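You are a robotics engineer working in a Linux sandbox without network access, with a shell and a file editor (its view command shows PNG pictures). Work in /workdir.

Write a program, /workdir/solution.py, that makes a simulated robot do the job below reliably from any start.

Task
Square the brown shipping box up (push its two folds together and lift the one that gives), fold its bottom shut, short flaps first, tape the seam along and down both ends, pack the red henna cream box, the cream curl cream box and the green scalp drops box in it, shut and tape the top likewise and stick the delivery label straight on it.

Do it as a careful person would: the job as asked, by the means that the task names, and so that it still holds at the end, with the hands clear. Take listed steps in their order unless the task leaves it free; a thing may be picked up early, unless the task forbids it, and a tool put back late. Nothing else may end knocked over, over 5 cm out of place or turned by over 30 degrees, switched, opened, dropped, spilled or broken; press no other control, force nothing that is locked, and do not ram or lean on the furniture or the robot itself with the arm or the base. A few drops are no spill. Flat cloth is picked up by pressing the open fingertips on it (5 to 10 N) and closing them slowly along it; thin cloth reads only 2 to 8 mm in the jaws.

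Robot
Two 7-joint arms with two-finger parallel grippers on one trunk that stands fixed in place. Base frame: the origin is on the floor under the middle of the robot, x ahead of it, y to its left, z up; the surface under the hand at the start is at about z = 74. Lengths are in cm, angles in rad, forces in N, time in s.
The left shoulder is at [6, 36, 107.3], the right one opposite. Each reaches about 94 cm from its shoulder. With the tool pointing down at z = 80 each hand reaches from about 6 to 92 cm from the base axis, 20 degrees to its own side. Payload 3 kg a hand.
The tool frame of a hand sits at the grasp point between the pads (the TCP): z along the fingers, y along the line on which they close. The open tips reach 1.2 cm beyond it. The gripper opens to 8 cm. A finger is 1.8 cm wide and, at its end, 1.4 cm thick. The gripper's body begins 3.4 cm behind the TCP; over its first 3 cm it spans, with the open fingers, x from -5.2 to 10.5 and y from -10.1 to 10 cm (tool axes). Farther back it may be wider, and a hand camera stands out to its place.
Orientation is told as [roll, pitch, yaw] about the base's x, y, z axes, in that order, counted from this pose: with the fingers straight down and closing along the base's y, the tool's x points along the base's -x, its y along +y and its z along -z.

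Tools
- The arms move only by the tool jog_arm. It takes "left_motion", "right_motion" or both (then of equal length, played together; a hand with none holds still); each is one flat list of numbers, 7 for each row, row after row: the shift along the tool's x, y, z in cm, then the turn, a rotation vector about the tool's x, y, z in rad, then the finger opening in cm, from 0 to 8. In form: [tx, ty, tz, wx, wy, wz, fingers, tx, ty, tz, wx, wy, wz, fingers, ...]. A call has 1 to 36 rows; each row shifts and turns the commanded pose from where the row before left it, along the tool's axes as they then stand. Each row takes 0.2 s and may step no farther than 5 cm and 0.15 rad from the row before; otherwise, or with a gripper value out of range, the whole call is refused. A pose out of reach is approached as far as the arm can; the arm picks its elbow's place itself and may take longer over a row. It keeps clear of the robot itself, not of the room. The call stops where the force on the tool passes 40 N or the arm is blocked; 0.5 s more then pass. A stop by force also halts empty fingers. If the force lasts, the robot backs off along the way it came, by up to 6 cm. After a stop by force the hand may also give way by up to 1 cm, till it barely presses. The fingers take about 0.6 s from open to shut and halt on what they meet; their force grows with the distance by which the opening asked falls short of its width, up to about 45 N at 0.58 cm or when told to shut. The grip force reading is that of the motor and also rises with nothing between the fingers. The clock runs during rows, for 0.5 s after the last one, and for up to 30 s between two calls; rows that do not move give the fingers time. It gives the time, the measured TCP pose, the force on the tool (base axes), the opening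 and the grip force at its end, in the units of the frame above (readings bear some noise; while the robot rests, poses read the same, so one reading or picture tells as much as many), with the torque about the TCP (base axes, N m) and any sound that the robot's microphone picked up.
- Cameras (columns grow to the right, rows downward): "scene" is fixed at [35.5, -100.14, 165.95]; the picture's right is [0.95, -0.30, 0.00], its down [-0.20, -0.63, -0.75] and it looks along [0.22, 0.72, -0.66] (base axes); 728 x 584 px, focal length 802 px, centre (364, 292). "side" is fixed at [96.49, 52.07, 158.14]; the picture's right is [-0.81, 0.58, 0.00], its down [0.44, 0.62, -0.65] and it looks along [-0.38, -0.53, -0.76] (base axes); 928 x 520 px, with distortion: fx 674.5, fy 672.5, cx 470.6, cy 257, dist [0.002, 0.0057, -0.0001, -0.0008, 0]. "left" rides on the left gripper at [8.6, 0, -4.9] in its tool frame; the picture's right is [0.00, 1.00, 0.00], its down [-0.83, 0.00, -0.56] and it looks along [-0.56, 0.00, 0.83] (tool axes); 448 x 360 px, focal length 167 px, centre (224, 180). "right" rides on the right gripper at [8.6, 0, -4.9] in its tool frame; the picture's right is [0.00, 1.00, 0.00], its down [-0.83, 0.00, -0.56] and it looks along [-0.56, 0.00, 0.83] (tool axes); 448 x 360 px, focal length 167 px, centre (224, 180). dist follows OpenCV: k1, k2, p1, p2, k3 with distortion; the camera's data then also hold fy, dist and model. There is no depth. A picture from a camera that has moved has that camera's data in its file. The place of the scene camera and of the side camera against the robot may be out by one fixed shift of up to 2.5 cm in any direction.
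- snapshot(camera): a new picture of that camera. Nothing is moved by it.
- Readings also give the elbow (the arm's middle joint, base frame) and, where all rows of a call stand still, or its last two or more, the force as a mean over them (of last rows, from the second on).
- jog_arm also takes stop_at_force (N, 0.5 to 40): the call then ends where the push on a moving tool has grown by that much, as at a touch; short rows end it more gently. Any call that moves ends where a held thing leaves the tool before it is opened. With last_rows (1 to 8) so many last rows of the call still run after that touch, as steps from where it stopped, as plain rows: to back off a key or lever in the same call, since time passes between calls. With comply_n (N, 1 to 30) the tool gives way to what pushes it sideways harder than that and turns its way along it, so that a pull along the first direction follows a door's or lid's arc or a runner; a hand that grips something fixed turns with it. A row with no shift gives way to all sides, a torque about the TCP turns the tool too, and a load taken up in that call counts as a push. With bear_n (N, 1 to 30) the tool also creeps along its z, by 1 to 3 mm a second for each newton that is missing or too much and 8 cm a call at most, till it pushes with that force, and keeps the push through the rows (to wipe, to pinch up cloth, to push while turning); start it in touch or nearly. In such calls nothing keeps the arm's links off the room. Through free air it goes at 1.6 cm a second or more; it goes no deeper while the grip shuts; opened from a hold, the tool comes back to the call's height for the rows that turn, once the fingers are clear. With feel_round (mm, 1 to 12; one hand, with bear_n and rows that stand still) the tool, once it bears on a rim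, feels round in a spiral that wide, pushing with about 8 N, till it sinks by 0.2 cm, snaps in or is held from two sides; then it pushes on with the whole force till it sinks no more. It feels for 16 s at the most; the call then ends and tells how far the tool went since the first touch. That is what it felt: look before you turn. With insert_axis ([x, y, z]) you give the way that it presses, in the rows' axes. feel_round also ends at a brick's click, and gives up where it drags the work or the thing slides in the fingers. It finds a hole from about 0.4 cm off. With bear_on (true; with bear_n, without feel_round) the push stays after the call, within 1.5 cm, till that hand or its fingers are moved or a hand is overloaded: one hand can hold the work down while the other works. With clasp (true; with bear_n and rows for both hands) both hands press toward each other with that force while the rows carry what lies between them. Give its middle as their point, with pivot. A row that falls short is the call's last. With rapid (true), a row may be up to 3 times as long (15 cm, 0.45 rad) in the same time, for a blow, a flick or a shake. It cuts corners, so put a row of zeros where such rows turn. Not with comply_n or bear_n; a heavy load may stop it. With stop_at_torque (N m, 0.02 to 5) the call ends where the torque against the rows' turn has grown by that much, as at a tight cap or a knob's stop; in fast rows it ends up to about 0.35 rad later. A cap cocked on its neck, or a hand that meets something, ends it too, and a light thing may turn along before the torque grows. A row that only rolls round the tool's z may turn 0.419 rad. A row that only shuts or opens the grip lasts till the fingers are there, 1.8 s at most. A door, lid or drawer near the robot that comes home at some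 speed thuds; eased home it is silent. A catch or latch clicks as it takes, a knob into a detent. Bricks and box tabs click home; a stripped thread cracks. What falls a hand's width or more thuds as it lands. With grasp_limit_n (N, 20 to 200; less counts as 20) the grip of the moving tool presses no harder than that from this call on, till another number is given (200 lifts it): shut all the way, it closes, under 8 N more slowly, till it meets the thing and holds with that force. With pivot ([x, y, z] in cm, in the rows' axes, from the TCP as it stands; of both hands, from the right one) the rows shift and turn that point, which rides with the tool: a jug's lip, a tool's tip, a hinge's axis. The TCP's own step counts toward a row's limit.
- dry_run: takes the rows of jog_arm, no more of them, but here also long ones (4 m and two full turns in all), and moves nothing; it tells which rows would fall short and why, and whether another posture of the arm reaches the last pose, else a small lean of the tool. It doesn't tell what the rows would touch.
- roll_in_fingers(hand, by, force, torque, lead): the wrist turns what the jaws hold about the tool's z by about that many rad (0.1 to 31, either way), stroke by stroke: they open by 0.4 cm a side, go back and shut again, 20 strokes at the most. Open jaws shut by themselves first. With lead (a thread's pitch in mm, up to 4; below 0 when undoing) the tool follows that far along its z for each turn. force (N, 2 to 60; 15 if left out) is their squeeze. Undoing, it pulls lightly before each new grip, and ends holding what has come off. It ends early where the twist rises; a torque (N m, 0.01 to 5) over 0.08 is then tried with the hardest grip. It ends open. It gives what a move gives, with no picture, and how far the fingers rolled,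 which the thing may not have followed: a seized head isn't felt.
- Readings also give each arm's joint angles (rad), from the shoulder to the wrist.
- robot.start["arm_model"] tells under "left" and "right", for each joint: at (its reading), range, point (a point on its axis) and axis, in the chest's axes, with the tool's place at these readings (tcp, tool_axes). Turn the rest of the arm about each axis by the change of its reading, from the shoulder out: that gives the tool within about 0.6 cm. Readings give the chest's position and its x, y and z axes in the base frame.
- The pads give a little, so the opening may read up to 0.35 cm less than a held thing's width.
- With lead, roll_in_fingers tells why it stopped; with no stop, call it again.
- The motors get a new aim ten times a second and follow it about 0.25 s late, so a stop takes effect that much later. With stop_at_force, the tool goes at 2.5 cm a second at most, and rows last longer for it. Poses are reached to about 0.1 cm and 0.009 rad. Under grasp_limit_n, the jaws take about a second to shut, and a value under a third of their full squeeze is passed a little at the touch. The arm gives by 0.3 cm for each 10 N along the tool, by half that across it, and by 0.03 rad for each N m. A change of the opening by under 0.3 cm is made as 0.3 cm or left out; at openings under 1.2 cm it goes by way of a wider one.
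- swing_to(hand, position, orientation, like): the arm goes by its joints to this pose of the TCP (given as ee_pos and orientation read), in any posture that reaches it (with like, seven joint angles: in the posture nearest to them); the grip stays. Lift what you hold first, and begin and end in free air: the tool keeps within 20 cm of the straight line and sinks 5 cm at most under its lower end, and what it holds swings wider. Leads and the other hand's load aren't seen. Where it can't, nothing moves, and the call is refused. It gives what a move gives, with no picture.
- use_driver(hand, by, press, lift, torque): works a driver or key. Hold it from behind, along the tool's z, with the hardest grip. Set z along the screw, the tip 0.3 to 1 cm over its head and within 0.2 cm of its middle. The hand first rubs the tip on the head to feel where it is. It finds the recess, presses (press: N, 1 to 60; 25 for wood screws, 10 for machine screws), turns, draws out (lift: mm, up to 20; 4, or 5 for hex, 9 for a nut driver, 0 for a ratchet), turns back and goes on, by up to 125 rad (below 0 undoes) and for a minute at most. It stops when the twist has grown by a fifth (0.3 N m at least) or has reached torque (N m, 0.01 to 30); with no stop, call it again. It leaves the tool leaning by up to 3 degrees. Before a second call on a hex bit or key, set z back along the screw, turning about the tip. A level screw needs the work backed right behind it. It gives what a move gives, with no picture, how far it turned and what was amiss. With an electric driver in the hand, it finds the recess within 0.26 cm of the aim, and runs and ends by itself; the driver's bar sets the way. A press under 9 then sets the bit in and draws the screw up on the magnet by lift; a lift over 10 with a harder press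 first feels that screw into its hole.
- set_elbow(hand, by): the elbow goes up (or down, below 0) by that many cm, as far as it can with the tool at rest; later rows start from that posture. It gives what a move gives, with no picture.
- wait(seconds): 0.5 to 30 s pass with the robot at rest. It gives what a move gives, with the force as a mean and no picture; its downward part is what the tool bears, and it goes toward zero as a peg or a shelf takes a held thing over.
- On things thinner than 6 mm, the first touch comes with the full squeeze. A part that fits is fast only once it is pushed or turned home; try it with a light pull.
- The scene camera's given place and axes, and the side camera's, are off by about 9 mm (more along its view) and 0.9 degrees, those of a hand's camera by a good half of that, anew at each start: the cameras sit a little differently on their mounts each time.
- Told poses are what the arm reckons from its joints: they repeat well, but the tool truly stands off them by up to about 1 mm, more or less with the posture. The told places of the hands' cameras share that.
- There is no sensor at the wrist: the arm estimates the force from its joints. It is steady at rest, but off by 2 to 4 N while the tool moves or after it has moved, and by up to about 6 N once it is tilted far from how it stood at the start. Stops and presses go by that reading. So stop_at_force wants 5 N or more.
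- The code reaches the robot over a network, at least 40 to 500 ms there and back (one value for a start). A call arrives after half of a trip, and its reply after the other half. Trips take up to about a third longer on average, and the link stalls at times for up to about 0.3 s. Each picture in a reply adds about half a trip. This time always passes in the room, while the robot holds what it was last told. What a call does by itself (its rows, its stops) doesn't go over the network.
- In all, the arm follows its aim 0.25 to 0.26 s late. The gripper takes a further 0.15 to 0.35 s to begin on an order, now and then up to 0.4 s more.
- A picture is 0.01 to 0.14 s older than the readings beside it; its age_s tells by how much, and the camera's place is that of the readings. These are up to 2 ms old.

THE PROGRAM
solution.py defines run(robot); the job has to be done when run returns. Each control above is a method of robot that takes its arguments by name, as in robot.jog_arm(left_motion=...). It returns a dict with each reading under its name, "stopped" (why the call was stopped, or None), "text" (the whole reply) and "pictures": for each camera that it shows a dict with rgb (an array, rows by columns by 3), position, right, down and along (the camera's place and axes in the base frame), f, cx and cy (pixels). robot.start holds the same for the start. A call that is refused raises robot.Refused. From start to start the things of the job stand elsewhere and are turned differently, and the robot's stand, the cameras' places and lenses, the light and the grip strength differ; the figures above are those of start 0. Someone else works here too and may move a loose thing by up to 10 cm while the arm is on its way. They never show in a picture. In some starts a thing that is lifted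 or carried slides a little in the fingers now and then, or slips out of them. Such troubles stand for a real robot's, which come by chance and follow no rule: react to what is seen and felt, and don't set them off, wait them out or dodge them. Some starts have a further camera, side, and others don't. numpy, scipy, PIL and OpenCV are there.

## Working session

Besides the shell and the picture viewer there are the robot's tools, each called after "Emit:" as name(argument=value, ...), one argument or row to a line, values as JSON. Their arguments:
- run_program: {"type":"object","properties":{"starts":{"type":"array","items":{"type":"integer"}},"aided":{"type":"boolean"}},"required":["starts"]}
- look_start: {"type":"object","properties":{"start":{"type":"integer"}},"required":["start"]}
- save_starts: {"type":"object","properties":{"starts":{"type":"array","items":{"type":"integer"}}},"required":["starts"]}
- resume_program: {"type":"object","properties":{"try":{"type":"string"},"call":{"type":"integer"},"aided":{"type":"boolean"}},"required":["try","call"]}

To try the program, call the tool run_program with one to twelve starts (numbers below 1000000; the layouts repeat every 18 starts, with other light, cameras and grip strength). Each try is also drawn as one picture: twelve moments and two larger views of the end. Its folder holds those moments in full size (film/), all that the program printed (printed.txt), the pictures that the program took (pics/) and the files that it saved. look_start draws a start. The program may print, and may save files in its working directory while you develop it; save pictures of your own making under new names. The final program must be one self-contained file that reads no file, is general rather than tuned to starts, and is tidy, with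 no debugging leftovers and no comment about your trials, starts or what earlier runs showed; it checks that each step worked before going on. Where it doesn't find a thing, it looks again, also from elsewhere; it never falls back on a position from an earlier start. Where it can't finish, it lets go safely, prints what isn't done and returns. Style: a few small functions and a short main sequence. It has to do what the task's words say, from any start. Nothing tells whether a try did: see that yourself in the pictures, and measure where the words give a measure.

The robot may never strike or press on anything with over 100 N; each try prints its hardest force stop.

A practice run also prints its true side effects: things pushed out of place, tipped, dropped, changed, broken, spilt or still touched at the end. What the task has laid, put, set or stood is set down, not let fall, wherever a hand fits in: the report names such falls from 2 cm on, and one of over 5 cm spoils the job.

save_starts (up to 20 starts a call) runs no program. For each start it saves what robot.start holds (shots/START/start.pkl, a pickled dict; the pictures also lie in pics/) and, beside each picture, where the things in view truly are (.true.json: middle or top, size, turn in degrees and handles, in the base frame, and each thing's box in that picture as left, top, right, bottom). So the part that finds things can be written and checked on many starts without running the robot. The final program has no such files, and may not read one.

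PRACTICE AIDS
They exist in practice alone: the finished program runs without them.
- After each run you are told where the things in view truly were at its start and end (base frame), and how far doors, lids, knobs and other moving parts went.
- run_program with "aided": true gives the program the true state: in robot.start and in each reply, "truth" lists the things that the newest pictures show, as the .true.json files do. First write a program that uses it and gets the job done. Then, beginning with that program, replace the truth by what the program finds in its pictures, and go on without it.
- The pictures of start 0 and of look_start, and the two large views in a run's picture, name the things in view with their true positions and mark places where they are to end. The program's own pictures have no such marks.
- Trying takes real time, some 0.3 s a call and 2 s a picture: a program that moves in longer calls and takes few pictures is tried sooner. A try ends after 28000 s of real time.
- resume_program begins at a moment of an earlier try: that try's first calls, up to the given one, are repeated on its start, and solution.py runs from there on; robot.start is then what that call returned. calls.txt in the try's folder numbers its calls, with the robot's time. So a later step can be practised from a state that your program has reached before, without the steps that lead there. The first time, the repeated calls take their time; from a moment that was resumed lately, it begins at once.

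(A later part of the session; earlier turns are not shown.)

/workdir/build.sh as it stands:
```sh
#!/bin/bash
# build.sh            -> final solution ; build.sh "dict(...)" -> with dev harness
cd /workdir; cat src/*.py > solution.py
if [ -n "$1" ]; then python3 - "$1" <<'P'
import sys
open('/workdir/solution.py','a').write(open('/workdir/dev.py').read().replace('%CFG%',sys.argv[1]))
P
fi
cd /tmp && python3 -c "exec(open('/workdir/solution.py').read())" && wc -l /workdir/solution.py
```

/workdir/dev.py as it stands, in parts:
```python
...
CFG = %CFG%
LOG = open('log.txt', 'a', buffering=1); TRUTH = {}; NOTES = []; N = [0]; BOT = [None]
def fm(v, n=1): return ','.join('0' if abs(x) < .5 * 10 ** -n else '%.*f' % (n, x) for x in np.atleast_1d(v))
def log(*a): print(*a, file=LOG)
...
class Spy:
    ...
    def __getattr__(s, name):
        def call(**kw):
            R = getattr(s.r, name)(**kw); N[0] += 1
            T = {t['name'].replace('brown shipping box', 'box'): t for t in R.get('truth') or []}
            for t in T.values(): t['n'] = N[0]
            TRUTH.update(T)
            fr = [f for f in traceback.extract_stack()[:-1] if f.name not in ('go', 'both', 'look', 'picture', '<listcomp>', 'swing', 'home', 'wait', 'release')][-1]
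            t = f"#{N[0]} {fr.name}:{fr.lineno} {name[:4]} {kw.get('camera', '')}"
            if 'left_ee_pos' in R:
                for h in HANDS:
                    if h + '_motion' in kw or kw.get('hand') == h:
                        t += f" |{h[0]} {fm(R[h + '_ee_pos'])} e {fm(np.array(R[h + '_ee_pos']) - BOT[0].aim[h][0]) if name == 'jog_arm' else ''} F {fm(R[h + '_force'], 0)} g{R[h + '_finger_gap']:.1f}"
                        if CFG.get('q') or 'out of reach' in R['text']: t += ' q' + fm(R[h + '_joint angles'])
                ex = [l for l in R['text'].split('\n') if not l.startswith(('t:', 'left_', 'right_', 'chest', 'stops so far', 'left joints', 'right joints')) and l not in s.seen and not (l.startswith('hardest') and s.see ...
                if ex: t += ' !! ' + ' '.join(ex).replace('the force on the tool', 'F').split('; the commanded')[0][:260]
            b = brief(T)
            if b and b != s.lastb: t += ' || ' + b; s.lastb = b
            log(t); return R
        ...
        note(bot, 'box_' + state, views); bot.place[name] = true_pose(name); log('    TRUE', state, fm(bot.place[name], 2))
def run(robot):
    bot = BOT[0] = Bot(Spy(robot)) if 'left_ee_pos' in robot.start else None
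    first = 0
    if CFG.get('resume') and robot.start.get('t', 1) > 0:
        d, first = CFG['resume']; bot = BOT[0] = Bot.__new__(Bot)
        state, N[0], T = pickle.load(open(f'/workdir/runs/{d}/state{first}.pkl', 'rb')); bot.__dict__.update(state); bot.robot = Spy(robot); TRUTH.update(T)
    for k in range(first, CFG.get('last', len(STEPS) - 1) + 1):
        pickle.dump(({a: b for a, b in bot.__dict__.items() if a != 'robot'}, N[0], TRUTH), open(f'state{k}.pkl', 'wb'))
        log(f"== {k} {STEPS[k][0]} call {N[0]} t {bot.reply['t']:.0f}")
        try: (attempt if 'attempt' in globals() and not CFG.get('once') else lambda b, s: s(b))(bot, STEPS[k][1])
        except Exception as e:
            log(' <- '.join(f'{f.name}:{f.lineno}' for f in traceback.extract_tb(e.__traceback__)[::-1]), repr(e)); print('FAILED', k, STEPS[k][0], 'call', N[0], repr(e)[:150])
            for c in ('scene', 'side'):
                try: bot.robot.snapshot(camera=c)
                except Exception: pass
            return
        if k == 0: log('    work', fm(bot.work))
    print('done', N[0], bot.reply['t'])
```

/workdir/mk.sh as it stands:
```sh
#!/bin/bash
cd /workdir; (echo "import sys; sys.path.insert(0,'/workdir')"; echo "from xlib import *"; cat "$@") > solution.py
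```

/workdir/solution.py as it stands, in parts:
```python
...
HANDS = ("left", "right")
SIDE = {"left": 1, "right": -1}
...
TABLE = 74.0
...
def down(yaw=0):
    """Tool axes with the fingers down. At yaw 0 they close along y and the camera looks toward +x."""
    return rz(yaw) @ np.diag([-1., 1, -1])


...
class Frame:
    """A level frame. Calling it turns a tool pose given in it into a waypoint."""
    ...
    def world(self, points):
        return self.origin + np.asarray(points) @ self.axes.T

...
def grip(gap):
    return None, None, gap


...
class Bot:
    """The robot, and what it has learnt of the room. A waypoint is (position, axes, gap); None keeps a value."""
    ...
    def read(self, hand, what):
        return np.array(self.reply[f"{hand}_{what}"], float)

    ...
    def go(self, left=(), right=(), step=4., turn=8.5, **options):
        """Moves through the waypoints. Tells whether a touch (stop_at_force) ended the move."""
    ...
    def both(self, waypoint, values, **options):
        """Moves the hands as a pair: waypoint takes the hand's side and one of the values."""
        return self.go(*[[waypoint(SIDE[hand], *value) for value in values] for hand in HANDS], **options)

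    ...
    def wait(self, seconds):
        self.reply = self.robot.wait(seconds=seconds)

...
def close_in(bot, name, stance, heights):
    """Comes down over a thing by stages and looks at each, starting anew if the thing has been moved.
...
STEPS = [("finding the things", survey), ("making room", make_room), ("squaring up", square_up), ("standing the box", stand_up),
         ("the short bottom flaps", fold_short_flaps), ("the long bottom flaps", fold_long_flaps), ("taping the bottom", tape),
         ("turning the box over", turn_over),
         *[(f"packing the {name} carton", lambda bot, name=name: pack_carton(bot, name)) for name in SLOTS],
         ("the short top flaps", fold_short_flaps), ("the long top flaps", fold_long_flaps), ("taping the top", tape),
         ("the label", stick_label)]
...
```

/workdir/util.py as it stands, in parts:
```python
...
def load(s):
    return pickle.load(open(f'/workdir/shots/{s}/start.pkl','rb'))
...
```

```bash
cd /workdir; cat pipe.py boxlib.py | head -220
```

```text
from boxlib import *
import boxlib
def stand(b,c,YAW):
    p=A(*c,0)+Rz(YAW)@A(2.1,8.5,0)
    b.go(left=[(A(p[0]+4,p[1],106),down(-25)),(p+A(0,0,104),down(YAW))],right=(A(50,-45,110),down(0)),turn=.15)
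    b.go(left=[(p+A(0,0,99.3),),(None,None,3),(None,None,3),(None,None,3)],step=1)
    b.go(left=[(p+A(0,0,112),None,3)])
def shorts(b,B,sk=0,gap=2.6,hold=2):
    def P(sg,d,h,sh=0,g=8):
        v=2.6*sg
        return B(sg*(17.72-d)+sk*v*min(1,max(0,1.2-d/5)),v-sg*sh,h+.44,Ry(8*sg)@down(90*sg),g)
    b.go(left=[P(-1,-1.5,12),P(-1,-1.5,5.3)],right=[P(1,-1.5,12),P(1,-1.5,5.3)],turn=.15,step=4)
    k=sk*4
    W=[(0.3,5.3,0),(2.6,4.6,0),(4.3,3.4,.1*k),(5.5,2.1,.3*k),(6.1,1.0,.5*k),(6.3,0.3,.7*k),(6.3,-0.4,.7*k),(6.3,-1.8,.4*k),(6.3,-3.05,0)]
    b.go(left=[P(-1,*w) for w in W],right=[P(1,*w) for w in W],step=.7)
    W=[(6.3,-3.05,0,g) for g in np.linspace(7,gap,6)]
    b.go(left=[P(-1,*w) for w in W],right=[P(1,*w) for w in W])
    b.wait(hold)
    W=[(6.3,-3.05,0,6),(6.3,3,0,8),(3,12)]
    b.go(left=[P(-1,*w) for w in W],right=[P(1,*w) for w in W])
def FP(B,sg,d,h,lean=35,x=4):
    R=Rx(-sg*lean)@down(-90*sg)
    return B(*(A(x,sg*(8.7-d),h)-R@A(-0.9,0,1.2)),R,8)
def longs(b,B):
    def go(W,**k): b.go(left=[FP(B,1,*w,x=0) for w in W],right=[FP(B,-1,*w,x=0) for w in W],**k)
    go([(-7,12),(-2.5,7)],turn=.15,step=4)
    go([(0.3,7),(3,6.3),(4.7,5),(5.5,3),(5.7,1.8),(5.7,1.2)],step=1)
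    b.wait(3)
    go([(4,4),(0,8),(-6,8)])
def hold(b,B):
    R=Ry(-8)@down(0)
    b.go(left=[B(-9,10,14,R,8),B(-9,0,12),B(-9,0,7)],turn=.15,step=4)
    b.go(left=B(-9,0,0.9),step=1)
def tape1(b,B):
    b.go(right=[(A(58,-52,104),down(0)),G(B,0,0,15,-24),G(B,8,4,20,-10),G(B,15.5,3,18),G(B,15,-5,3)],turn=.12,step=3)
    b.snap('right')
    b.go(right=G(B,12.1,-5,0),step=0.7)
    b.go(right=[G(B,12.1,-2,0)],step=1)
    for x,z,l in ((12.1,0,0),(12.1,1.0,0),(11.7,1.4,3),(10,1.4,5),(2.5,1.4,5)):
        b.go(right=G(B,x,z,l),step=1)
    RL=Rx(-17)@down(-90)
    b.go(left=[B(-9,0,5),B(-9,12,8,Rx(-15)@down(-45),8),B(-2,10,5,RL),B(-1,7.6,2.5,RL)],turn=.15)
    b.go(left=B(-1,7.6,0.95),step=0.5)
def tape2(b,B):
    for x,z,l in ((-6,1.4,8),(-12.4,1.4,8),(-13.0,1.15,10),(-13.2,0.7,18),(-13.1,0.2,32),(-12.8,-.3,48),(-12.6,-1.2,60),(-12.5,-5,60)):
        b.go(right=G(B,x,z,l),step=1)
    b.snap('scene'); b.snap('side')
    for x,z,l in ((-14,-5,57),(-16,-5,50),(-18,-5,43),(-19,-3,35),(-19,3,20)):
        b.go(right=G(B,x,z,l),step=1)
def CP(sg,p,yaw,phi,out,lean=47):
    R=Rz(yaw)@Ry(phi)@Rx(-sg*lean)@down(-90*sg)
    return (p+Rz(yaw)@A(0,sg*(8.85+out),0)-R@A(-0.9,0,1.2),R,5)
def clasp(b,W,press=-.35):
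    """W: (point, yaw, phi) of the clasp"""
    def go(L,**k): b.go(left=[CP(1,*w) for w in L],right=[CP(-1,*w) for w in L],**k)
    p,y,f=W[0]; up=A(0,0,6)
    go([(p+2*up,y,min(f,30),9),(p+up/2,y,f,3.5),(p,y,f,2)],turn=.15,step=4)
    go([(p,y,f,press)],step=.5)
    for w in W[1:]: go([(*w,press)],step=2,turn=.1)
    p,y,f=W[-1]
    go([(p,y,f,2.5),(p+up,y,max(f,0),5),(p+2*up,y,10,9)])
def turn(b,B,c,yaw):
    z=B.c[2]-3; p0=A(*B.c[:2],z); p1=A(*c,z)
    n0,n1=B.R[:,1],Rz(yaw)[:,1]; k=np.linalg.solve(np.c_[n0,n1][:2],(p1-p0)[:2]); m=p0+k[0]*n0; print('turn',fm(k))
    clasp(b,[(p0,B.yaw,15)]+[(m,y,15) for y in np.linspace(B.yaw,yaw,7)]+[(p1,yaw,15)],press=-.1)
def RP(sg,p,yaw,a,out=0,tilt=17):
    R=Rz(yaw)@Ry(a-90)@Rx(-sg*(90-tilt))@down(90*sg)
    return (p+Rz(yaw)@A(0,sg*(8.85+out),0)-R@A(0.9,0,1.2),R,5)
def roll(b,p0,yaw,K,c,press=-.45):
    def go(L,**k): b.go(left=[RP(1,*w) for w in L],right=[RP(-1,*w) for w in L],**k)
    go([(p0+A(0,0,3),yaw,0,4),(p0,yaw,0,1.5)],turn=.15)
    go([(p0,yaw,0,press)],step=.5)
    W=[]
    for a,e in ((0,1.5),(15,1.5),(30,1.5),(45,1.5),(60,1.5),(75,1.5),(90,1.5)):
        t=a/90; W.append((A(*(p0[:2]*(1-t)+A(*c)*t),74+e-min((Ry(a)@A(x,0,z))[2] for x,z in K)),yaw,a,press))
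    go(W,step=2,turn=.1)
    p=W[-1][0]-A(0,0,1.5)
    go([(p,yaw,90,press)],step=.5)
    go([(p,yaw,90,2),(p+A(0,0,5),yaw,90,4)])
    return p
def flip(b,B,c):
    y=B.yaw; p=A(*B.c[:2],87.6)
    for h,sg in (('left',1),('right',-1)):
        w=RP(sg,p+A(0,0,12),y,30,8); b.swing(h,w[0],w[1],like=[0,.7,.4,2.1,1.9,1.1,-1] if sg>0 else [-.3,.5,.1,2.3,1.7,1.4,-1])
    p=roll(b,p,y,[(x,z) for x in (-12.4,12.4) for z in (5.4,-13.6)],A(*c)+A(2.5,0))
    roll(b,p+Rz(y)@A(-2.5,0,0),y,[(x,z) for z in (-12.4,12.4) for x in (7.9,-11.1)],c)
def putgun(b):
    p,yaw=b.mem['gun']
    b.go(right=[(A(58,-52,104),down(0)),(p+A(0,0,10),down(yaw)),(p+A(0,0,1.5),)],turn=.15,step=4)
    b.go(right=(p+A(0,0,.1),),step=.5); b.go(right=[(None,None,6)]*4+[(p+A(0,0,10),),(A(60,-45,105),down(0))])
def home(b,*hs):
    for h in hs: b.swing(h,A(48,25 if h=='left' else -48,108),down(0),like=[.2,0,0,2.2,0,.9,.1])
def ends(b,B,far=True):
    b.go(right=[B(-10,-22,10,down(0)),B(-21,-6,4,down(10))],turn=.15,step=4); b.snap('right')
    if far: b.go(right=[B(-10,-22,10,down(0)),B(10,-20,8,down(90)),B(17,-8,6,down(135))],turn=.15,step=4); b.snap('right'); b.go(right=[B(10,-20,8,down(90)),(A(50,-48,105),down(0))],turn=.15,step=4)
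def pick(b,t):
    for k in range(2):
        w,l,h=t['size']; y=t['yaw']+90
        y=(y+170)%180-170; R=down(y); p=A(*t['centre'][:2],74+h-.8)-2.65*R[:,0]
        b.go(left=[(p+A(0,0,20),R,w+2),(p+A(0,0,6),)][k:],turn=.15,step=4); b.snap('left'); t=b.things(b.snapr)[t['name']]
    b.go(left=(p,),step=1.5)
    b.go(left=(None,None,0),grasp_limit_n=20); b.wait(1)
    b.go(left=(p+A(0,0,21),))
    return w,h
def put(b,B,w,h,x,tau,floor):
    R=Ry(tau)@down(-90); t=np.radians(abs(tau)); c=A(x,0,floor+h/2*np.cos(t)+w/2*np.sin(t)+.15)
    p=c+R@A(-2.65,0,.8-h/2); R0=down(-90)
    b.go(left=[B(0,-2.65,14,R0),B(0,-2.65,6)],turn=.15,step=4); b.snap('left')
    b.go(left=[B(0,-2.65,2),B(p[0]*.6,-2.65,p[2]+4.5,R),B(p[0],-2.65,p[2]+3.5),B(*p)],step=1)
    b.go(left=[(None,None,w+.9)]*4)
    b.go(left=[B(p[0]*.8,-2.65,p[2]+3.5),B(0,-2.65,3,R0),B(0,-2.65,14)],step=1.5); b.snap('left')
    print([(t['centre'],t['yaw'],t['tilt'],fm(B.R.T@(A(*t['centre'])-B.c))) for n,t in b.things(b.snapr).items() if 'cream' in n or 'green' in n])
def pack(b,B,T,k=0):
    for n,x,tau,f in (('green scalp drops box',-3.4,16,-9.8),('cream curl cream box',2.4,-8,-9.7),('red henna cream box',0,0,-5.9))[k:]:
        put(b,B,*pick(b,T[n]),x,tau,f)
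from kin import *
class BF:
    """standing box frame from truth: x along the length, z up, origin at the centre of the upper rim"""
    def __init__(s,b,yaw0=0):
        T=dict(b.things())
        for cam in ('side','scene',None):
            if 'box' in T and ('box back wall' in T or 'box inside' in T): break
            b.snap(cam); T.update(b.things(b.snapr))
        s.T=T; t=T['box']; y=t['yaw']; f=A(*t['centre'])
        s.yaw=(y-yaw0+90)%180-90+yaw0; s.R=Rz(s.yaw)
        if 'box back wall' in T: s.c=(f+A(*T['box back wall']['centre']))/2+A(0,0,5.05)
        else: n=Rz(y)@A(0,1,0); n*=np.sign((A(*T['box inside']['top'])-f)@n); s.c=f+n*8.65+A(0,0,5.05)
    def __call__(s,x,y,z,R=None,g=None): return (s.c+s.R@A(x,y,z),None if R is None else s.R@R,g)
def shorts(b,B,sk=0):
    lean=8
    def P(sg,d,h,v):
        R=Ry(sg*lean)@down(90); tip=A(sg*(12.2-d)+sk*v,v,h)
        return B(*(tip+R@A(0,-sg*5.4,-1.2)),R,8)
    b.go(left=[P(-1,-3,16,2.6),P(-1,-2,7,2.6)],right=[P(1,-3,16,2.6),P(1,-2,7,2.6)])
    for d,h in ((0.3,7),(3,5.8),(4.8,4),(5.7,2),(5.9,0),(5.5,-1.8),(5.0,-3.2)):
        b.go(left=P(-1,d,h,2.6),right=P(1,d,h,2.6),step=1)
    b.wait(1)
    b.go(left=[P(-1,5,3,2.6),P(-1,2,13,2.6)],right=[P(1,5,3,2.6),P(1,2,13,2.6)])
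def LP(B,sg,x,d,h,lean=35,g=8):
    """inner finger's leading corner d inward of the crease of the long flap at side sg, h over the rim"""
    R=Rx(-sg*lean)@down(0 if sg>0 else 180); tip=A(x,sg*(8.7-d),h)
    n=R[:,1]*np.sign(R[1,1])*-sg
    return B(*(tip-n*(g/2+1.4)-R[:,2]*1.2),R,g)
def longs(b,B):
    b.go(left=[B(-8,4,14,down(0),8),B(0,4.2,14,down(-90),8),B(0,4.2,5)],right=[B(16,-10,16,down(120)),LP(B,-1,6,-4,14),LP(B,-1,6,-2.5,7)])
    b.go(left=B(0,4.2,0.9),step=1)
    for d,h in ((0.3,7),(3,6.5),(5,5.5),(6.3,4.3),(7,3)):
        b.go(right=LP(B,-1,6,d,h),step=1)
    b.snap('right')
    b.go(left=[B(0,4.4,13),B(-6,14,16,down(0)),LP(B,1,-6.5,-4,14,g=3),LP(B,1,-6.5,-2.5,7,g=3)])
    for d,h in ((7,1.5),(6.5,0.3)):
        b.go(right=LP(B,-1,6.5,d,h,25),step=1)
    for d,h,l in ((0.3,7,35),(2.5,6.3,30),(4.5,5,20),(6,2.5,10),(7,0.3,0)):
        b.go(left=LP(B,1,-6.5,d,h,l,3),step=1)
    b.snap('side')
    b.go(left=B(-6.5,0,1.4,down(0),3),step=1)
    b.go(right=[LP(B,-1,6.5,5,3,25),B(12,-20,14,down(150))]); b.wait(1)
    b.snap('side'); b.wait(.5)
ROLLER=A(-19.5,-3.4,0)
def G(B,x,z,lean,y=0):
    R=Ry(-lean)@frame((0,1,0),(0,0,1))
    return B(*(A(x,y,z)-R@ROLLER),R)
def getgun(b,c=(82.2,-55.4),yaw=16):
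    H=A(*c,76.9)+Rz(yaw)@A(-9.36,-1.67,0); p=H+Rz(yaw)@A(4,0,0); b.mem['gun']=(p,yaw)
    b.go(right=[(p+A(-5,5,28),down(yaw),6),(p+A(0,0,8),),(p,)],step=4); b.go(right=(None,None,0)); b.wait()
    b.go(right=(p+A(0,0,10),))
def mkB(c,yaw):
    B=BF.__new__(BF); B.c=np.array(c,float); B.yaw=yaw; B.R=Rz(yaw); return B
def track(h,q,poses,show=True):
    a=ARM[h]; ms=[]; q=np.array(q,float); p0,R0_=a.fk(q)[:2]
    for w in poses:
        p,R=w[0],w[1]; v=Rot.from_matrix(R0_.T@R).as_rotvec(); n=int(max(np.linalg.norm(p-p0)/4,np.linalg.norm(v)/.2))+1
        for k in range(1,n+1): q,e=a.ik(p0+(p-p0)*k/n,R0_@rv(v*k/n),q,14,pref=q+0.15*((a.rng.mean(1)-q)*(np.minimum(q-a.rng[:,0],a.rng[:,1]-q)<0.5)))
        p0,R0_=p,R; ms.append(a.margin(q) if e<0.3 else -e)
        if show: P=a.fk(q)[2]; print(fm(p),'q',fm(q,2),'m %.2f e %.1f'%(a.margin(q),e),'elb',fm(P[3],0),'wr',fm(P[5],0))
    return ms,q
```

```bash
cd /workdir; python3 - <<'P'
import pickle,sys
exec(open('solution.py').read())
import __main__
st,n,T=pickle.load(open('runs/051_start0/state2.pkl','rb'))
for k,t in T.items():
    if 'box' in k and 'cream' not in k and 'green' not in k: print(k,{a:b for a,b in t.items() if a not in('name','box','n')})
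P
ls runs/051_start0 runs/051_start0/pics | head -60; sed -n 1,200p runs/012_start5/printed.txt | cut -c1-220 | tail -30; rm -f log.txt
```

```text
box {'centre': [57.1, -14.3, 74.2], 'size': [24.0, 10.1, 0.4], 'yaw': -91.0, 'tilt': 0, 'foot_top_z': [74.0, 74.3]}
box inside {'top': [52.7, -14.3, 82.8], 'size': [22.8, 15.8], 'yaw': -91.0}
box back top flap {'centre': [66.3, -31.4, 75.2], 'handles': [[69.8, -31.4, 75.2]], 'moves': 'turns', 'axis': [0.01, 1.0, 0.0], 'pivot': [62.0, -31.4, 75.2], 'now': 0.0, 'shut_open': [90.0, 0.0]}
box right top flap {'centre': [65.9, -34.9, 74.5], 'handles': [[69.4, -35.0, 74.5]], 'moves': 'turns', 'axis': [-0.01, -1.0, 0.03], 'pivot': [61.6, -34.9, 74.5], 'now': -0.0, 'shut_open': [90.0, 0.0]}
box front top flap {'centre': [66.5, -14.4, 74.2], 'handles': [[70.0, -14.5, 74.2]], 'moves': 'turns', 'axis': [-0.01, -1.0, 0.0], 'pivot': [62.2, -14.4, 74.2], 'now': 0.0, 'shut_open': [90.0, 0.0]}
box left top flap {'centre': [66.2, -10.9, 74.9], 'handles': [[69.6, -10.9, 74.9]], 'moves': 'turns', 'axis': [0.01, 1.0, -0.03], 'pivot': [61.8, -10.9, 74.9], 'now': 0.0, 'shut_open': [90.0, 0.0]}
box left wall {'centre': [57.2, -10.8, 74.9], 'moves': 'turns', 'axis': [-1.0, 0.01, 0.0], 'pivot': [57.1, -19.3, 75.0], 'now': 2.0, 'shut_open': [90.0, 0.0]}
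box front bottom flap {'centre': [47.7, -14.2, 74.2], 'handles': [[44.3, -10.3, 74.2]], 'moves': 'turns', 'axis': [0.01, 1.0, 0.0], 'pivot': [52.1, -14.3, 74.2], 'now': 0.0, 'shut_open': [90.0, 0.0]}
box left bottom flap {'centre': [48.2, -10.7, 74.9], 'handles': [[44.7, -13.4, 75.0]], 'moves': 'turns', 'axis': [-0.01, -1.0, 0.03], 'pivot': [52.5, -10.7, 74.9], 'now': 0.0, 'shut_open': [90.0, 0.0]}
box back bottom flap {'centre': [47.6, -31.2, 75.2], 'handles': [[44.0, -35.1, 75.2]], 'moves': 'turns', 'axis': [-0.01, -1.0, 0.0], 'pivot': [51.9, -31.2, 75.2], 'now': 0.0, 'shut_open': [90.0, 0.0]}
box back wall {'centre': [56.9, -31.3, 75.2], 'moves': 'turns', 'axis': [-1.0, 0.01, 0.0], 'pivot': [56.8, -43.3, 75.0], 'now': 178.0, 'shut_open': [90.0, 0.0]}
box right bottom flap {'centre': [47.9, -34.7, 74.5], 'handles': [[44.5, -31.9, 74.4]], 'moves': 'turns', 'axis': [0.01, 1.0, -0.03], 'pivot': [52.2, -34.8, 74.5], 'now': -0.0, 'shut_open': [90.0, 0.0]}
runs/051_start0:
calls.txt
film
film.png
log.txt
n015_survey.pkl
pics
printed.txt
solution.py
state0.pkl
state1.pkl
state2.pkl

runs/051_start0/pics:
000_left.json
000_left.png
000_right.json
000_right.png
000_scene.json
000_scene.png
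000_side.json
000_side.png
002_left.json
002_left.png
003_right.json
003_right.png
006_left.json
006_left.png
007_right.json
007_right.png
009_left.json
009_left.png
010_right.json
010_right.png
013_left.json
013_left.png
014_right.json
014_right.png
017_left.json
017_left.png
018_right.json
018_right.png
024_left.json
024_left.png
026_left.json
026_left.png
038_left.json
038_left.png
043_right.json
043_right.png
046_right.json
046_right.png
053_right.json
053_right.png
057_left.json
057_left.png
058_right.json
058_right.png
060_left.json
060_left.png
resumed state at call 9
#10  |r 61.2,-30.1,88.3 e 0.1,-0.1,0.7 a0 F -2,-4,11 g5.0  || W=92 B 61.0,-17.4,74.2 y-90 t0
#11  |l 51.0,7.5,79.3 e 0,0,0 a0 F 1,-3,2 g0.0 |r 61.1,-29.9,88.0 e 0,0,0.3 a0 F -2,-0,7 g5.0  || W=93 B 61.0,-17.2,74.2 y-90 t0
#12  |l 50.5,4.2,79.2 e 0,0.2,-0.1 a1 F -0,6,0 g0.0  || W=92 lb=16 B 60.8,-17.2,74.2 y-89 t0
#13  |l 51.0,2.4,79.2 e 0,0.4,-0.1 a1 F -2,10,-0 g0.0  || W=96 bb=-5 lb=34 B 60.8,-18.3,74.2 y-89 t0
#14  |l 51.4,0.5,79.1 e -0.1,0.2,-0.2 a0 F -4,6,-0 g0.0  || W=96 bb=-4 lb=51 B 61.4,-18.3,74.2 y-90 t0
#15  |l 52.2,0.5,79.1 e -0.1,0.2,-0.2 a1 F -5,7,-2 g0.0  || W=96 bb=-4 lb=53 B 61.8,-18.3,74.2 y-91 t0
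#16  |l 52.4,0.4,79.1 e -0.2,0.1,-0.2 a1 F -4,6,-0 g0.0  || W=96 bb=-5 lb=55 B 63.0,-18.2,74.2 y-93 t0
#17  |l 52.4,0.4,79.1 e -0.2,0.1,-0.2 a1 F -5,5,1 g0.0  || W=95 bb=-3 lb=54 B 64.0,-17.8,74.3 y-93 t0
#19  |r 61.1,-34.0,93.5 e 0,0,-0.1 a0 F -1,1,-2 g5.0  || W=83 fb=-2 lb=36 B 66.1,-17.0,74.4 y-93 t1
#20  |l 50.0,8.0,79.3 e 0,0,0 a0 F -0,-1,1 g0.0  || W=82 bb=-2 fb=-2 lb=30 B 61.0,-10.8,74.4 y-96 t1
#21 wait  || W=82 bb=-2 fb=-2 lb=30 B 61.0,-10.8,74.4 y-96 t1
```

```bash
cd /workdir; python3 - <<'P'
s=open('dev.py').read()
old=s[s.index("def run(robot):"):s.index("    for k in range(first,")]
new='''def variant():
    for k in range(99):
        try: os.mkdir(f'/workdir/st/v{k}'); log('VARIANT', k); print('variant', k); return k
        except FileExistsError: pass
def run(robot):
    import glob
    first = 0
    if robot.start.get('t', 1) > 0:
        for f in sorted(glob.glob('/workdir/runs/*/state*.pkl'))[::-1]:
            state, n, T = pickle.load(open(f, 'rb'))
            if n == CFG.get('n', n) and abs(state['reply']['t'] - robot.start['t']) < 3 and np.allclose(state['reply']['left_ee_pos'], robot.start.get('left_ee_pos', state['reply']['left_ee_pos']), atol=.02) \\
                    and np.allclose(state['reply']['right_ee_pos'], robot.start.get('right_ee_pos', state['reply']['right_ee_pos']), atol=.02) and n: break
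        else: print('no state', robot.start['t']); return
        first = int(f.split('state')[1][:-4]); bot = BOT[0] = Bot(Spy(robot)) if 'left_ee_pos' in robot.start else Bot.__new__(Bot)
        bot.__dict__.update(state); bot.robot = Spy(robot); TRUTH.update(T); N[0] = n; log('from', f)
    else: bot = BOT[0] = Bot(Spy(robot))
'''
s=s.replace(old,new)
s=s.replace("(bot, STEPS[k][1])","(bot, EX.get(k, STEPS[k][1]))").replace("N = [0]; BOT = [None]","N = [0]; BOT = [None]; EX = {}")
open('dev.py','w').write(s)
open('build.sh','w').write('''#!/bin/bash
# build.sh -> final solution ; build.sh "dict(...)" [ex.py] -> with dev harness (and an experiment)
cd /workdir; cat src/*.py > solution.py; rm -rf st/v[0-9]*
if [ -n "$1" ]; then python3 - "$1" <<'Q'
import sys
open('/workdir/solution.py','a').write(open('/workdir/dev.py').read().replace('%CFG%',sys.argv[1]))
Q
fi
[ -n "$2" ] && cat $2 >> solution.py
cd /tmp && python3 -c "exec(open('/workdir/solution.py').read())" && wc -l /workdir/solution.py
''')
P
cat > ex.py <<'P'
def ex_square(bot):
    v = variant()
    def stance():
        flat = Frame(*bot.place["flat"], TABLE)
        return {hand: (flat.world((-22.5 * SIDE[hand], 0, 1.5)), flat.yaw + 90 - 90 * SIDE[hand], 5) for hand in HANDS}
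    def pushing(side, angle, push):
        sin, cos = np.sin(np.radians(angle)), np.cos(np.radians(angle))
        if side > 0:
            return flat(-20.5 - max(.8 - push, 5.2 - (5 * cos - .3) / max(sin, .1)), 0, 1.5)
        return flat(4.35 + 17 * cos - push, 0, max(1.5, .9 + 17 * sin - max(angle - 50, 0) / 40))
    bot.go(**{hand: [waypoint] for hand, waypoint in close_in(bot, "flat", stance, (24, 16)).items()}, step=1.5)
    flat = Frame(*bot.place["flat"], TABLE)
    bot.both(pushing, [(0, 1.15)], step=.5)
    bot.both(pushing, [(8, 1.1), (14, .7), (20, .4), (30, .2), (40, .1)] + [(angle, 0) for angle in range(50, 91, 10)], step=.8)
    bot.go(right=[flat(*[(3.8, 0, 15.2), (3.3, -1.5, 15.2), (3.3, 0, 14.0)][v % 3])], step=.5)
    bot.wait(2)
    bot.go([flat(-29, 0, 2)]); bot.go([flat(-33.5, 0, 10), flat(-34, -10.1, 10, down(90), 0), flat(-33.3, -10.6, 6)])
    for x, y in ((-30.5, -10.6), (-29.8, -10.6), (-29, -10.5), (-28.2, -10.3), (-27.2, -10), (-26.1, -9.6)):
        bot.go([flat(x, y, 6)], [grip(5)], step=.5)
    bot.go([flat(-33, -10.1, 6)], step=1.5)
    bot.go([flat(-34, -10, 27)], [flat(5.5, 0, 15), flat(10, 0, 27)], step=2)
    bot.wait(3)
EX[2] = ex_square
P
./build.sh "dict(last=2,truth=1,once=1)" ex.py
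```

```text
1156 /workdir/solution.py
```

Emit:
resume_program(
  try="051_start0",
  call=41,
  aided=true,
)

```text
start 0: the program ran to its end; ended at 88 s after 0 calls; force stops 0; side effects: none; picture: runs/052_start0/film.png
truly, at the start (base frame, cm): brown shipping box middle [58.4, -13.1, 74.2], turned -175.0 degrees; red henna cream box middle [56.9, 7.7, 75.8], turned -102.0 degrees; brown shipping box inside top [58.0, -8.7, 82.8], turned -175.0 degrees; cream curl cream box middle [54.7, 16.5, 75.9], turned -81.0 degrees; green scalp drops box middle [60.2, 32.4, 75.8], turned 177.0 degrees; delivery label middle [75.4, 3.5, 81.5], turned -58.0 degrees; brown shipping box left top flap middle [62.6, -21.8, 74.9], turned to 0.0 degrees (shut 90.0, open 0.0); brown shipping box front top flap middle [59.2, -22.5, 74.2], turned to 0.0 degrees (shut 90.0, open 0.0); brown shipping box left wall middle [61.9, -12.9, 74.9], turned to 2.0 degrees (shut 90.0, open 0.0); brown shipping box back top flap middle [42.2, -23.9, 75.2], turned to 0.0 degrees (shut 90.0, open 0.0); brown shipping box right top flap middle [38.7, -23.7, 74.5], turned to -0.0 degrees (shut 90.0, open 0.0); brown shipping box back wall middle [41.5, -14.5, 75.2], turned to 178.0 degrees (shut 90.0, open 0.0); brown shipping box left bottom flap middle [61.2, -3.9, 74.9], turned to 0.0 degrees (shut 90.0, open 0.0); label feeder middle [77.6, 4.8, 77.7], turned -58.0 degrees; brown shipping box front bottom flap middle [57.6, -3.8, 74.2], turned to 0.0 degrees (shut 90.0, open 0.0); red tape gun middle [67.0, -59.2, 76.9], turned 2.0 degrees
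truly, at the end (base frame, cm): brown shipping box middle [57.1, -14.3, 74.2], turned -91.0 degrees; red henna cream box middle [45.9, 25.0, 75.8], turned 120.0 degrees; brown shipping box inside top [52.7, -14.3, 82.8], turned -91.0 degrees; cream curl cream box middle [54.7, 16.5, 75.9], turned -81.0 degrees; green scalp drops box middle [60.2, 32.4, 75.8], turned 177.0 degrees; delivery label middle [75.4, 3.5, 81.5], turned -58.0 degrees; brown shipping box back wall middle [56.9, -31.3, 75.2], turned to 178.0 degrees (shut 90.0, open 0.0); brown shipping box right wall middle [56.9, -34.8, 74.5], turned to 2.0 degrees (shut 90.0, open 0.0); brown shipping box back bottom flap middle [47.6, -31.2, 75.2], turned to 0.0 degrees (shut 90.0, open 0.0); brown shipping box back top flap middle [66.3, -31.4, 75.2], turned to 0.0 degrees (shut 90.0, open 0.0); brown shipping box right bottom flap middle [47.9, -34.7, 74.5], turned to -0.0 degrees (shut 90.0, open 0.0); brown shipping box right top flap middle [65.9, -34.9, 74.5], turned to -0.0 degrees (shut 90.0, open 0.0); brown shipping box left wall middle [57.2, -10.8, 74.9], turned to 2.0 degrees (shut 90.0, open 0.0); brown shipping box front bottom flap middle [47.7, -14.2, 74.2], turned to 0.0 degrees (shut 90.0, open 0.0); brown shipping box front top flap middle [66.5, -14.4, 74.2], turned to 0.0 degrees (shut 90.0, open 0.0); brown shipping box left bottom flap middle [48.2, -10.7, 74.9], turned to 0.0 degrees (shut 90.0, open 0.0)
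truly, parts that move: brown shipping box left top flap turns from 90 (shut) to 0 (open) degrees: 0 at the start, 0 to 0 on the way, 0 at the end; brown shipping box front top flap turns from 90 (shut) to 0 (open) degrees: 0 at the start, 0 to 0 on the way, 0 at the end; brown shipping box left wall turns from 90 (shut) to 0 (open) degrees: 2 at the start, 2 to 2 on the way, 2 at the end; brown shipping box back top flap turns from 90 (shut) to 0 (open) degrees: 0 at the start, 0 to 0 on the way, 0 at the end; brown shipping box right top flap turns from 90 (shut) to 0 (open) degrees: -0 at the start, -0 to -0 on the way, -0 at the end; brown shipping box back wall turns from 90 (shut) to 0 (open) degrees: 178 at the start, 178 to 178 on the way, 178 at the end; brown shipping box left bottom flap turns from 90 (shut) to 0 (open) degrees: 0 at the start, 0 to 0 on the way, 0 at the end; brown shipping box front bottom flap turns from 90 (shut) to 0 (open) degrees: 0 at the start, 0 to 0 on the way, 0 at the end
no state 87.1
```

Emit:
resume_program(
  try="051_start0",
  call=41,
  aided=true,
)

```text
start 0: the program ran to its end; ended at 88 s after 0 calls; force stops 0; side effects: none; picture: runs/053_start0/film.png
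truly, at the start (base frame, cm): brown shipping box middle [58.4, -13.1, 74.2], turned -175.0 degrees; red henna cream box middle [56.9, 7.7, 75.8], turned -102.0 degrees; brown shipping box inside top [58.0, -8.7, 82.8], turned -175.0 degrees; cream curl cream box middle [54.7, 16.5, 75.9], turned -81.0 degrees; green scalp drops box middle [60.2, 32.4, 75.8], turned 177.0 degrees; delivery label middle [75.4, 3.5, 81.5], turned -58.0 degrees; brown shipping box left top flap middle [62.6, -21.8, 74.9], turned to 0.0 degrees (shut 90.0, open 0.0); brown shipping box front top flap middle [59.2, -22.5, 74.2], turned to 0.0 degrees (shut 90.0, open 0.0); brown shipping box left wall middle [61.9, -12.9, 74.9], turned to 2.0 degrees (shut 90.0, open 0.0); brown shipping box back top flap middle [42.2, -23.9, 75.2], turned to 0.0 degrees (shut 90.0, open 0.0); brown shipping box right top flap middle [38.7, -23.7, 74.5], turned to -0.0 degrees (shut 90.0, open 0.0); brown shipping box back wall middle [41.5, -14.5, 75.2], turned to 178.0 degrees (shut 90.0, open 0.0); brown shipping box left bottom flap middle [61.2, -3.9, 74.9], turned to 0.0 degrees (shut 90.0, open 0.0); label feeder middle [77.6, 4.8, 77.7], turned -58.0 degrees; brown shipping box front bottom flap middle [57.6, -3.8, 74.2], turned to 0.0 degrees (shut 90.0, open 0.0); red tape gun middle [67.0, -59.2, 76.9], turned 2.0 degrees
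truly, at the end (base frame, cm): brown shipping box middle [57.1, -14.3, 74.2], turned -91.0 degrees; red henna cream box middle [45.9, 25.0, 75.8], turned 120.0 degrees; brown shipping box inside top [52.7, -14.3, 82.8], turned -91.0 degrees; cream curl cream box middle [54.7, 16.5, 75.9], turned -81.0 degrees; green scalp drops box middle [60.2, 32.4, 75.8], turned 177.0 degrees; delivery label middle [75.4, 3.5, 81.5], turned -58.0 degrees; brown shipping box back wall middle [56.9, -31.3, 75.2], turned to 178.0 degrees (shut 90.0, open 0.0); brown shipping box right wall middle [56.9, -34.8, 74.5], turned to 2.0 degrees (shut 90.0, open 0.0); brown shipping box back bottom flap middle [47.6, -31.2, 75.2], turned to 0.0 degrees (shut 90.0, open 0.0); brown shipping box back top flap middle [66.3, -31.4, 75.2], turned to 0.0 degrees (shut 90.0, open 0.0); brown shipping box right bottom flap middle [47.9, -34.7, 74.5], turned to -0.0 degrees (shut 90.0, open 0.0); brown shipping box right top flap middle [65.9, -34.9, 74.5], turned to -0.0 degrees (shut 90.0, open 0.0); brown shipping box left wall middle [57.2, -10.8, 74.9], turned to 2.0 degrees (shut 90.0, open 0.0); brown shipping box front bottom flap middle [47.7, -14.2, 74.2], turned to 0.0 degrees (shut 90.0, open 0.0); brown shipping box front top flap middle [66.5, -14.4, 74.2], turned to 0.0 degrees (shut 90.0, open 0.0); brown shipping box left bottom flap middle [48.2, -10.7, 74.9], turned to 0.0 degrees (shut 90.0, open 0.0)
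truly, parts that move: brown shipping box left top flap turns from 90 (shut) to 0 (open) degrees: 0 at the start, 0 to 0 on the way, 0 at the end; brown shipping box front top flap turns from 90 (shut) to 0 (open) degrees: 0 at the start, 0 to 0 on the way, 0 at the end; brown shipping box left wall turns from 90 (shut) to 0 (open) degrees: 2 at the start, 2 to 2 on the way, 2 at the end; brown shipping box back top flap turns from 90 (shut) to 0 (open) degrees: 0 at the start, 0 to 0 on the way, 0 at the end; brown shipping box right top flap turns from 90 (shut) to 0 (open) degrees: -0 at the start, -0 to -0 on the way, -0 at the end; brown shipping box back wall turns from 90 (shut) to 0 (open) degrees: 178 at the start, 178 to 178 on the way, 178 at the end; brown shipping box left bottom flap turns from 90 (shut) to 0 (open) degrees: 0 at the start, 0 to 0 on the way, 0 at the end; brown shipping box front bottom flap turns from 90 (shut) to 0 (open) degrees: 0 at the start, 0 to 0 on the way, 0 at the end
no state 87.1
```

Emit:
resume_program(
  try="051_start0",
  call=41,
  aided=true,
)

```text
start 0: the program ran to its end; ended at 88 s after 0 calls; force stops 0; side effects: none; picture: runs/054_start0/film.png
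truly, at the start (base frame, cm): brown shipping box middle [58.4, -13.1, 74.2], turned -175.0 degrees; red henna cream box middle [56.9, 7.7, 75.8], turned -102.0 degrees; brown shipping box inside top [58.0, -8.7, 82.8], turned -175.0 degrees; cream curl cream box middle [54.7, 16.5, 75.9], turned -81.0 degrees; green scalp drops box middle [60.2, 32.4, 75.8], turned 177.0 degrees; delivery label middle [75.4, 3.5, 81.5], turned -58.0 degrees; brown shipping box left top flap middle [62.6, -21.8, 74.9], turned to 0.0 degrees (shut 90.0, open 0.0); brown shipping box front top flap middle [59.2, -22.5, 74.2], turned to 0.0 degrees (shut 90.0, open 0.0); brown shipping box left wall middle [61.9, -12.9, 74.9], turned to 2.0 degrees (shut 90.0, open 0.0); brown shipping box back top flap middle [42.2, -23.9, 75.2], turned to 0.0 degrees (shut 90.0, open 0.0); brown shipping box right top flap middle [38.7, -23.7, 74.5], turned to -0.0 degrees (shut 90.0, open 0.0); brown shipping box back wall middle [41.5, -14.5, 75.2], turned to 178.0 degrees (shut 90.0, open 0.0); brown shipping box left bottom flap middle [61.2, -3.9, 74.9], turned to 0.0 degrees (shut 90.0, open 0.0); label feeder middle [77.6, 4.8, 77.7], turned -58.0 degrees; brown shipping box front bottom flap middle [57.6, -3.8, 74.2], turned to 0.0 degrees (shut 90.0, open 0.0); red tape gun middle [67.0, -59.2, 76.9], turned 2.0 degrees
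truly, at the end (base frame, cm): brown shipping box middle [57.1, -14.3, 74.2], turned -91.0 degrees; red henna cream box middle [45.9, 25.0, 75.8], turned 120.0 degrees; brown shipping box inside top [52.7, -14.3, 82.8], turned -91.0 degrees; cream curl cream box middle [54.7, 16.5, 75.9], turned -81.0 degrees; green scalp drops box middle [60.2, 32.4, 75.8], turned 177.0 degrees; delivery label middle [75.4, 3.5, 81.5], turned -58.0 degrees; brown shipping box back wall middle [56.9, -31.3, 75.2], turned to 178.0 degrees (shut 90.0, open 0.0); brown shipping box right wall middle [56.9, -34.8, 74.5], turned to 2.0 degrees (shut 90.0, open 0.0); brown shipping box back bottom flap middle [47.6, -31.2, 75.2], turned to 0.0 degrees (shut 90.0, open 0.0); brown shipping box back top flap middle [66.3, -31.4, 75.2], turned to 0.0 degrees (shut 90.0, open 0.0); brown shipping box right bottom flap middle [47.9, -34.7, 74.5], turned to -0.0 degrees (shut 90.0, open 0.0); brown shipping box right top flap middle [65.9, -34.9, 74.5], turned to -0.0 degrees (shut 90.0, open 0.0); brown shipping box left wall middle [57.2, -10.8, 74.9], turned to 2.0 degrees (shut 90.0, open 0.0); brown shipping box front bottom flap middle [47.7, -14.2, 74.2], turned to 0.0 degrees (shut 90.0, open 0.0); brown shipping box front top flap middle [66.5, -14.4, 74.2], turned to 0.0 degrees (shut 90.0, open 0.0); brown shipping box left bottom flap middle [48.2, -10.7, 74.9], turned to 0.0 degrees (shut 90.0, open 0.0)
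truly, parts that move: brown shipping box left top flap turns from 90 (shut) to 0 (open) degrees: 0 at the start, 0 to 0 on the way, 0 at the end; brown shipping box front top flap turns from 90 (shut) to 0 (open) degrees: 0 at the start, 0 to 0 on the way, 0 at the end; brown shipping box left wall turns from 90 (shut) to 0 (open) degrees: 2 at the start, 2 to 2 on the way, 2 at the end; brown shipping box back top flap turns from 90 (shut) to 0 (open) degrees: 0 at the start, 0 to 0 on the way, 0 at the end; brown shipping box right top flap turns from 90 (shut) to 0 (open) degrees: -0 at the start, -0 to -0 on the way, -0 at the end; brown shipping box back wall turns from 90 (shut) to 0 (open) degrees: 178 at the start, 178 to 178 on the way, 178 at the end; brown shipping box left bottom flap turns from 90 (shut) to 0 (open) degrees: 0 at the start, 0 to 0 on the way, 0 at the end; brown shipping box front bottom flap turns from 90 (shut) to 0 (open) degrees: 0 at the start, 0 to 0 on the way, 0 at the end
no state 87.1
```

```bash
cd /workdir; for d in $(ls -d runs/* | tail -3); do echo $d; tail -15 $d/log.txt | cut -d' ' -f1,4- | cut -c1-200; done
```

```text
runs/052_start0
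runs/053_start0
runs/054_start0
```

```bash
cd /workdir; python3 - <<'P'
import pickle,sys,glob
exec(open('solution.py').read())
for f in sorted(glob.glob('/workdir/runs/*/state*.pkl'))[::-1][:9]:
    st,n,T=pickle.load(open(f,'rb')); print(f,n,st['reply']['t'],st['reply']['left_ee_pos'])
P
rm -f log.txt; tail -3 runs/051_start0/calls.txt | cut -c1-150;  sed -n 40,42p runs/051_start0/calls.txt | cut -c1-150; ls -la runs/052_start0 st | head -30; grep -n "st/" xlib.py mk.sh
```

```text
/workdir/runs/051_start5/state1.pkl 15 19.1 [55.97, 7.96, 98.0]
/workdir/runs/051_start5/state0.pkl 0 0.0 [49.87, 21.3, 102.8]
/workdir/runs/051_start13/state2.pkl 63 101.2 [48.08, 24.99, 108.02]
/workdir/runs/051_start13/state1.pkl 15 13.4 [56.02, 7.99, 98.03]
/workdir/runs/051_start13/state0.pkl 0 0.0 [64.55, 19.64, 107.65]
/workdir/runs/051_start0/state2.pkl 41 86.7 [48.18, 24.97, 107.97]
/workdir/runs/051_start0/state1.pkl 15 19.1 [56.01, 8.05, 98.11]
/workdir/runs/051_start0/state0.pkl 0 0.0 [57.35, 27.11, 101.36]
/workdir/runs/050_start5/state3.pkl 62 115.2 [51.32, 11.13, 100.96]
55 121.0 s jog_arm
56 121.5 s snapshot
57 122.2 s snapshot
40 86.7 s jog_arm
41 87.1 s snapshot
42 89.0 s jog_arm
runs/052_start0:
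total 1288
drwxr-xr-x  4 agent agent    4096 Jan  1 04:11 .
drwxr-xr-x 68 agent agent    4096 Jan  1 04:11 ..
-rw-r--r--  1 agent agent     739 Jan  1  1970 calls.txt
drwxr-xr-x  2 agent agent    4096 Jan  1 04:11 film
-rw-r--r--  1 agent agent 1231174 Jan  1  1970 film.png
-rw-r--r--  1 agent agent       0 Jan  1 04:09 log.txt
drwxr-xr-x  2 agent agent    4096 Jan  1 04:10 pics
-rw-r--r--  1 agent agent      14 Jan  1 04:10 printed.txt
-rw-r--r--  1 agent agent   57781 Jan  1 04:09 solution.py

st:
total 2660
drwxr-xr-x  2 agent agent 53248 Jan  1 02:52 .
drwxr-xr-x 10 agent agent  4096 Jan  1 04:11 ..
-rw-r--r--  1 agent agent   476 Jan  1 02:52 1.6_48.0_25.0_108.0_48.0_-48.0_108.0.pkl
-rw-r--r--  1 agent agent   476 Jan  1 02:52 1.8_48.0_25.1_107.9_48.0_-48.0_108.0.pkl
-rw-r--r--  1 agent agent   476 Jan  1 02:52 1.8_48.0_25.1_108.0_47.9_-48.0_107.9.pkl
-rw-r--r--  1 agent agent   476 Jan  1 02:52 1.9_48.0_25.0_108.0_48.0_-48.0_108.0.pkl
-rw-r--r--  1 agent agent   476 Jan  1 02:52 10.2_54.0_0.1_104.0_58.0_-40.0_104.0.pkl
-rw-r--r--  1 agent agent   476 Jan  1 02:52 10.2_60.1_12.0_100.1_59.9_-42.0_100.1.pkl
-rw-r--r--  1 agent agent   483 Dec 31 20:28 10.4_55.0_10.0_95.1_61.7_-61.1_76.9.pkl
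-rw-r--r--  1 agent agent   476 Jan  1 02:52 10.7_60.0_12.0_100.0_60.0_-42.0_100.0.pkl
-rw-r--r--  1 agent agent   510 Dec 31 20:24 100.3_61.1_3.2_75.5_61.0_-24.9_88.4.pkl
-rw-r--r--  1 agent agent   476 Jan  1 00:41 100.6_59.5_-1.0_89.8_49.0_-23.3_89.7.pkl
-rw-r--r--  1 agent agent   517 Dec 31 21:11 101.2_52.5_-17.0_104.0_45.0_-51.9_110.1.pkl
-rw-r--r--  1 agent agent   476 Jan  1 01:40 101.3_61.3_-7.0_99.5_55.1_-20.4_99.4.pkl
-rw-r--r--  1 agent agent   510 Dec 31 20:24 102.2_61.1_6.2_75.6_61.1_-22.2_87.1.pkl
-rw-r--r--  1 agent agent   476 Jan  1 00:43 102.3_58.8_-2.8_89.8_50.0_-21.4_89.8.pkl
xlib.py:27:        return '/workdir/st/%.1f_%s.pkl'%(L['t'],'_'.join('%.1f'%v for v in list(L['left_ee_pos'])+list(L['right_ee_pos'])))
xlib.py:30:        k=v(s.key()); c=['/workdir/st/'+f for f in os.listdir('/workdir/st') if np.abs(v(f)-k)[1:].max()<0.25 and abs(v(f)[0]-k[0])<0.7]
```

```bash
cd /workdir; rm -rf st/*; python3 - <<'P'
s=open('dev.py').read()
a=s.index("        for f in sorted(glob"); b=s.index("        first = int(")
s=s[:a]+'''        files = sorted(glob.glob('/workdir/runs/*_' + os.getcwd().split('_')[-1] + '/state*.pkl'))[::-1]
        for f in files:
            state, n, T = pickle.load(open(f, 'rb'))
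            if n and -.1 < robot.start['t'] - state.get('now', state['reply']['t']) < (.15 if 'now' in state else 1.6): break
        else: print('no state', robot.start['t'], os.getcwd(), len(files)); return
'''+s[b:]
s=s.replace("R = getattr(s.r, name)(**kw); N[0] += 1","R = getattr(s.r, name)(**kw); N[0] += 1; BOT[0].now = R.get('t', 0)")
open('dev.py','w').write(s)
P
./build.sh "dict(last=2,truth=1,once=1)" ex.py
```

```text
1156 /workdir/solution.py
```

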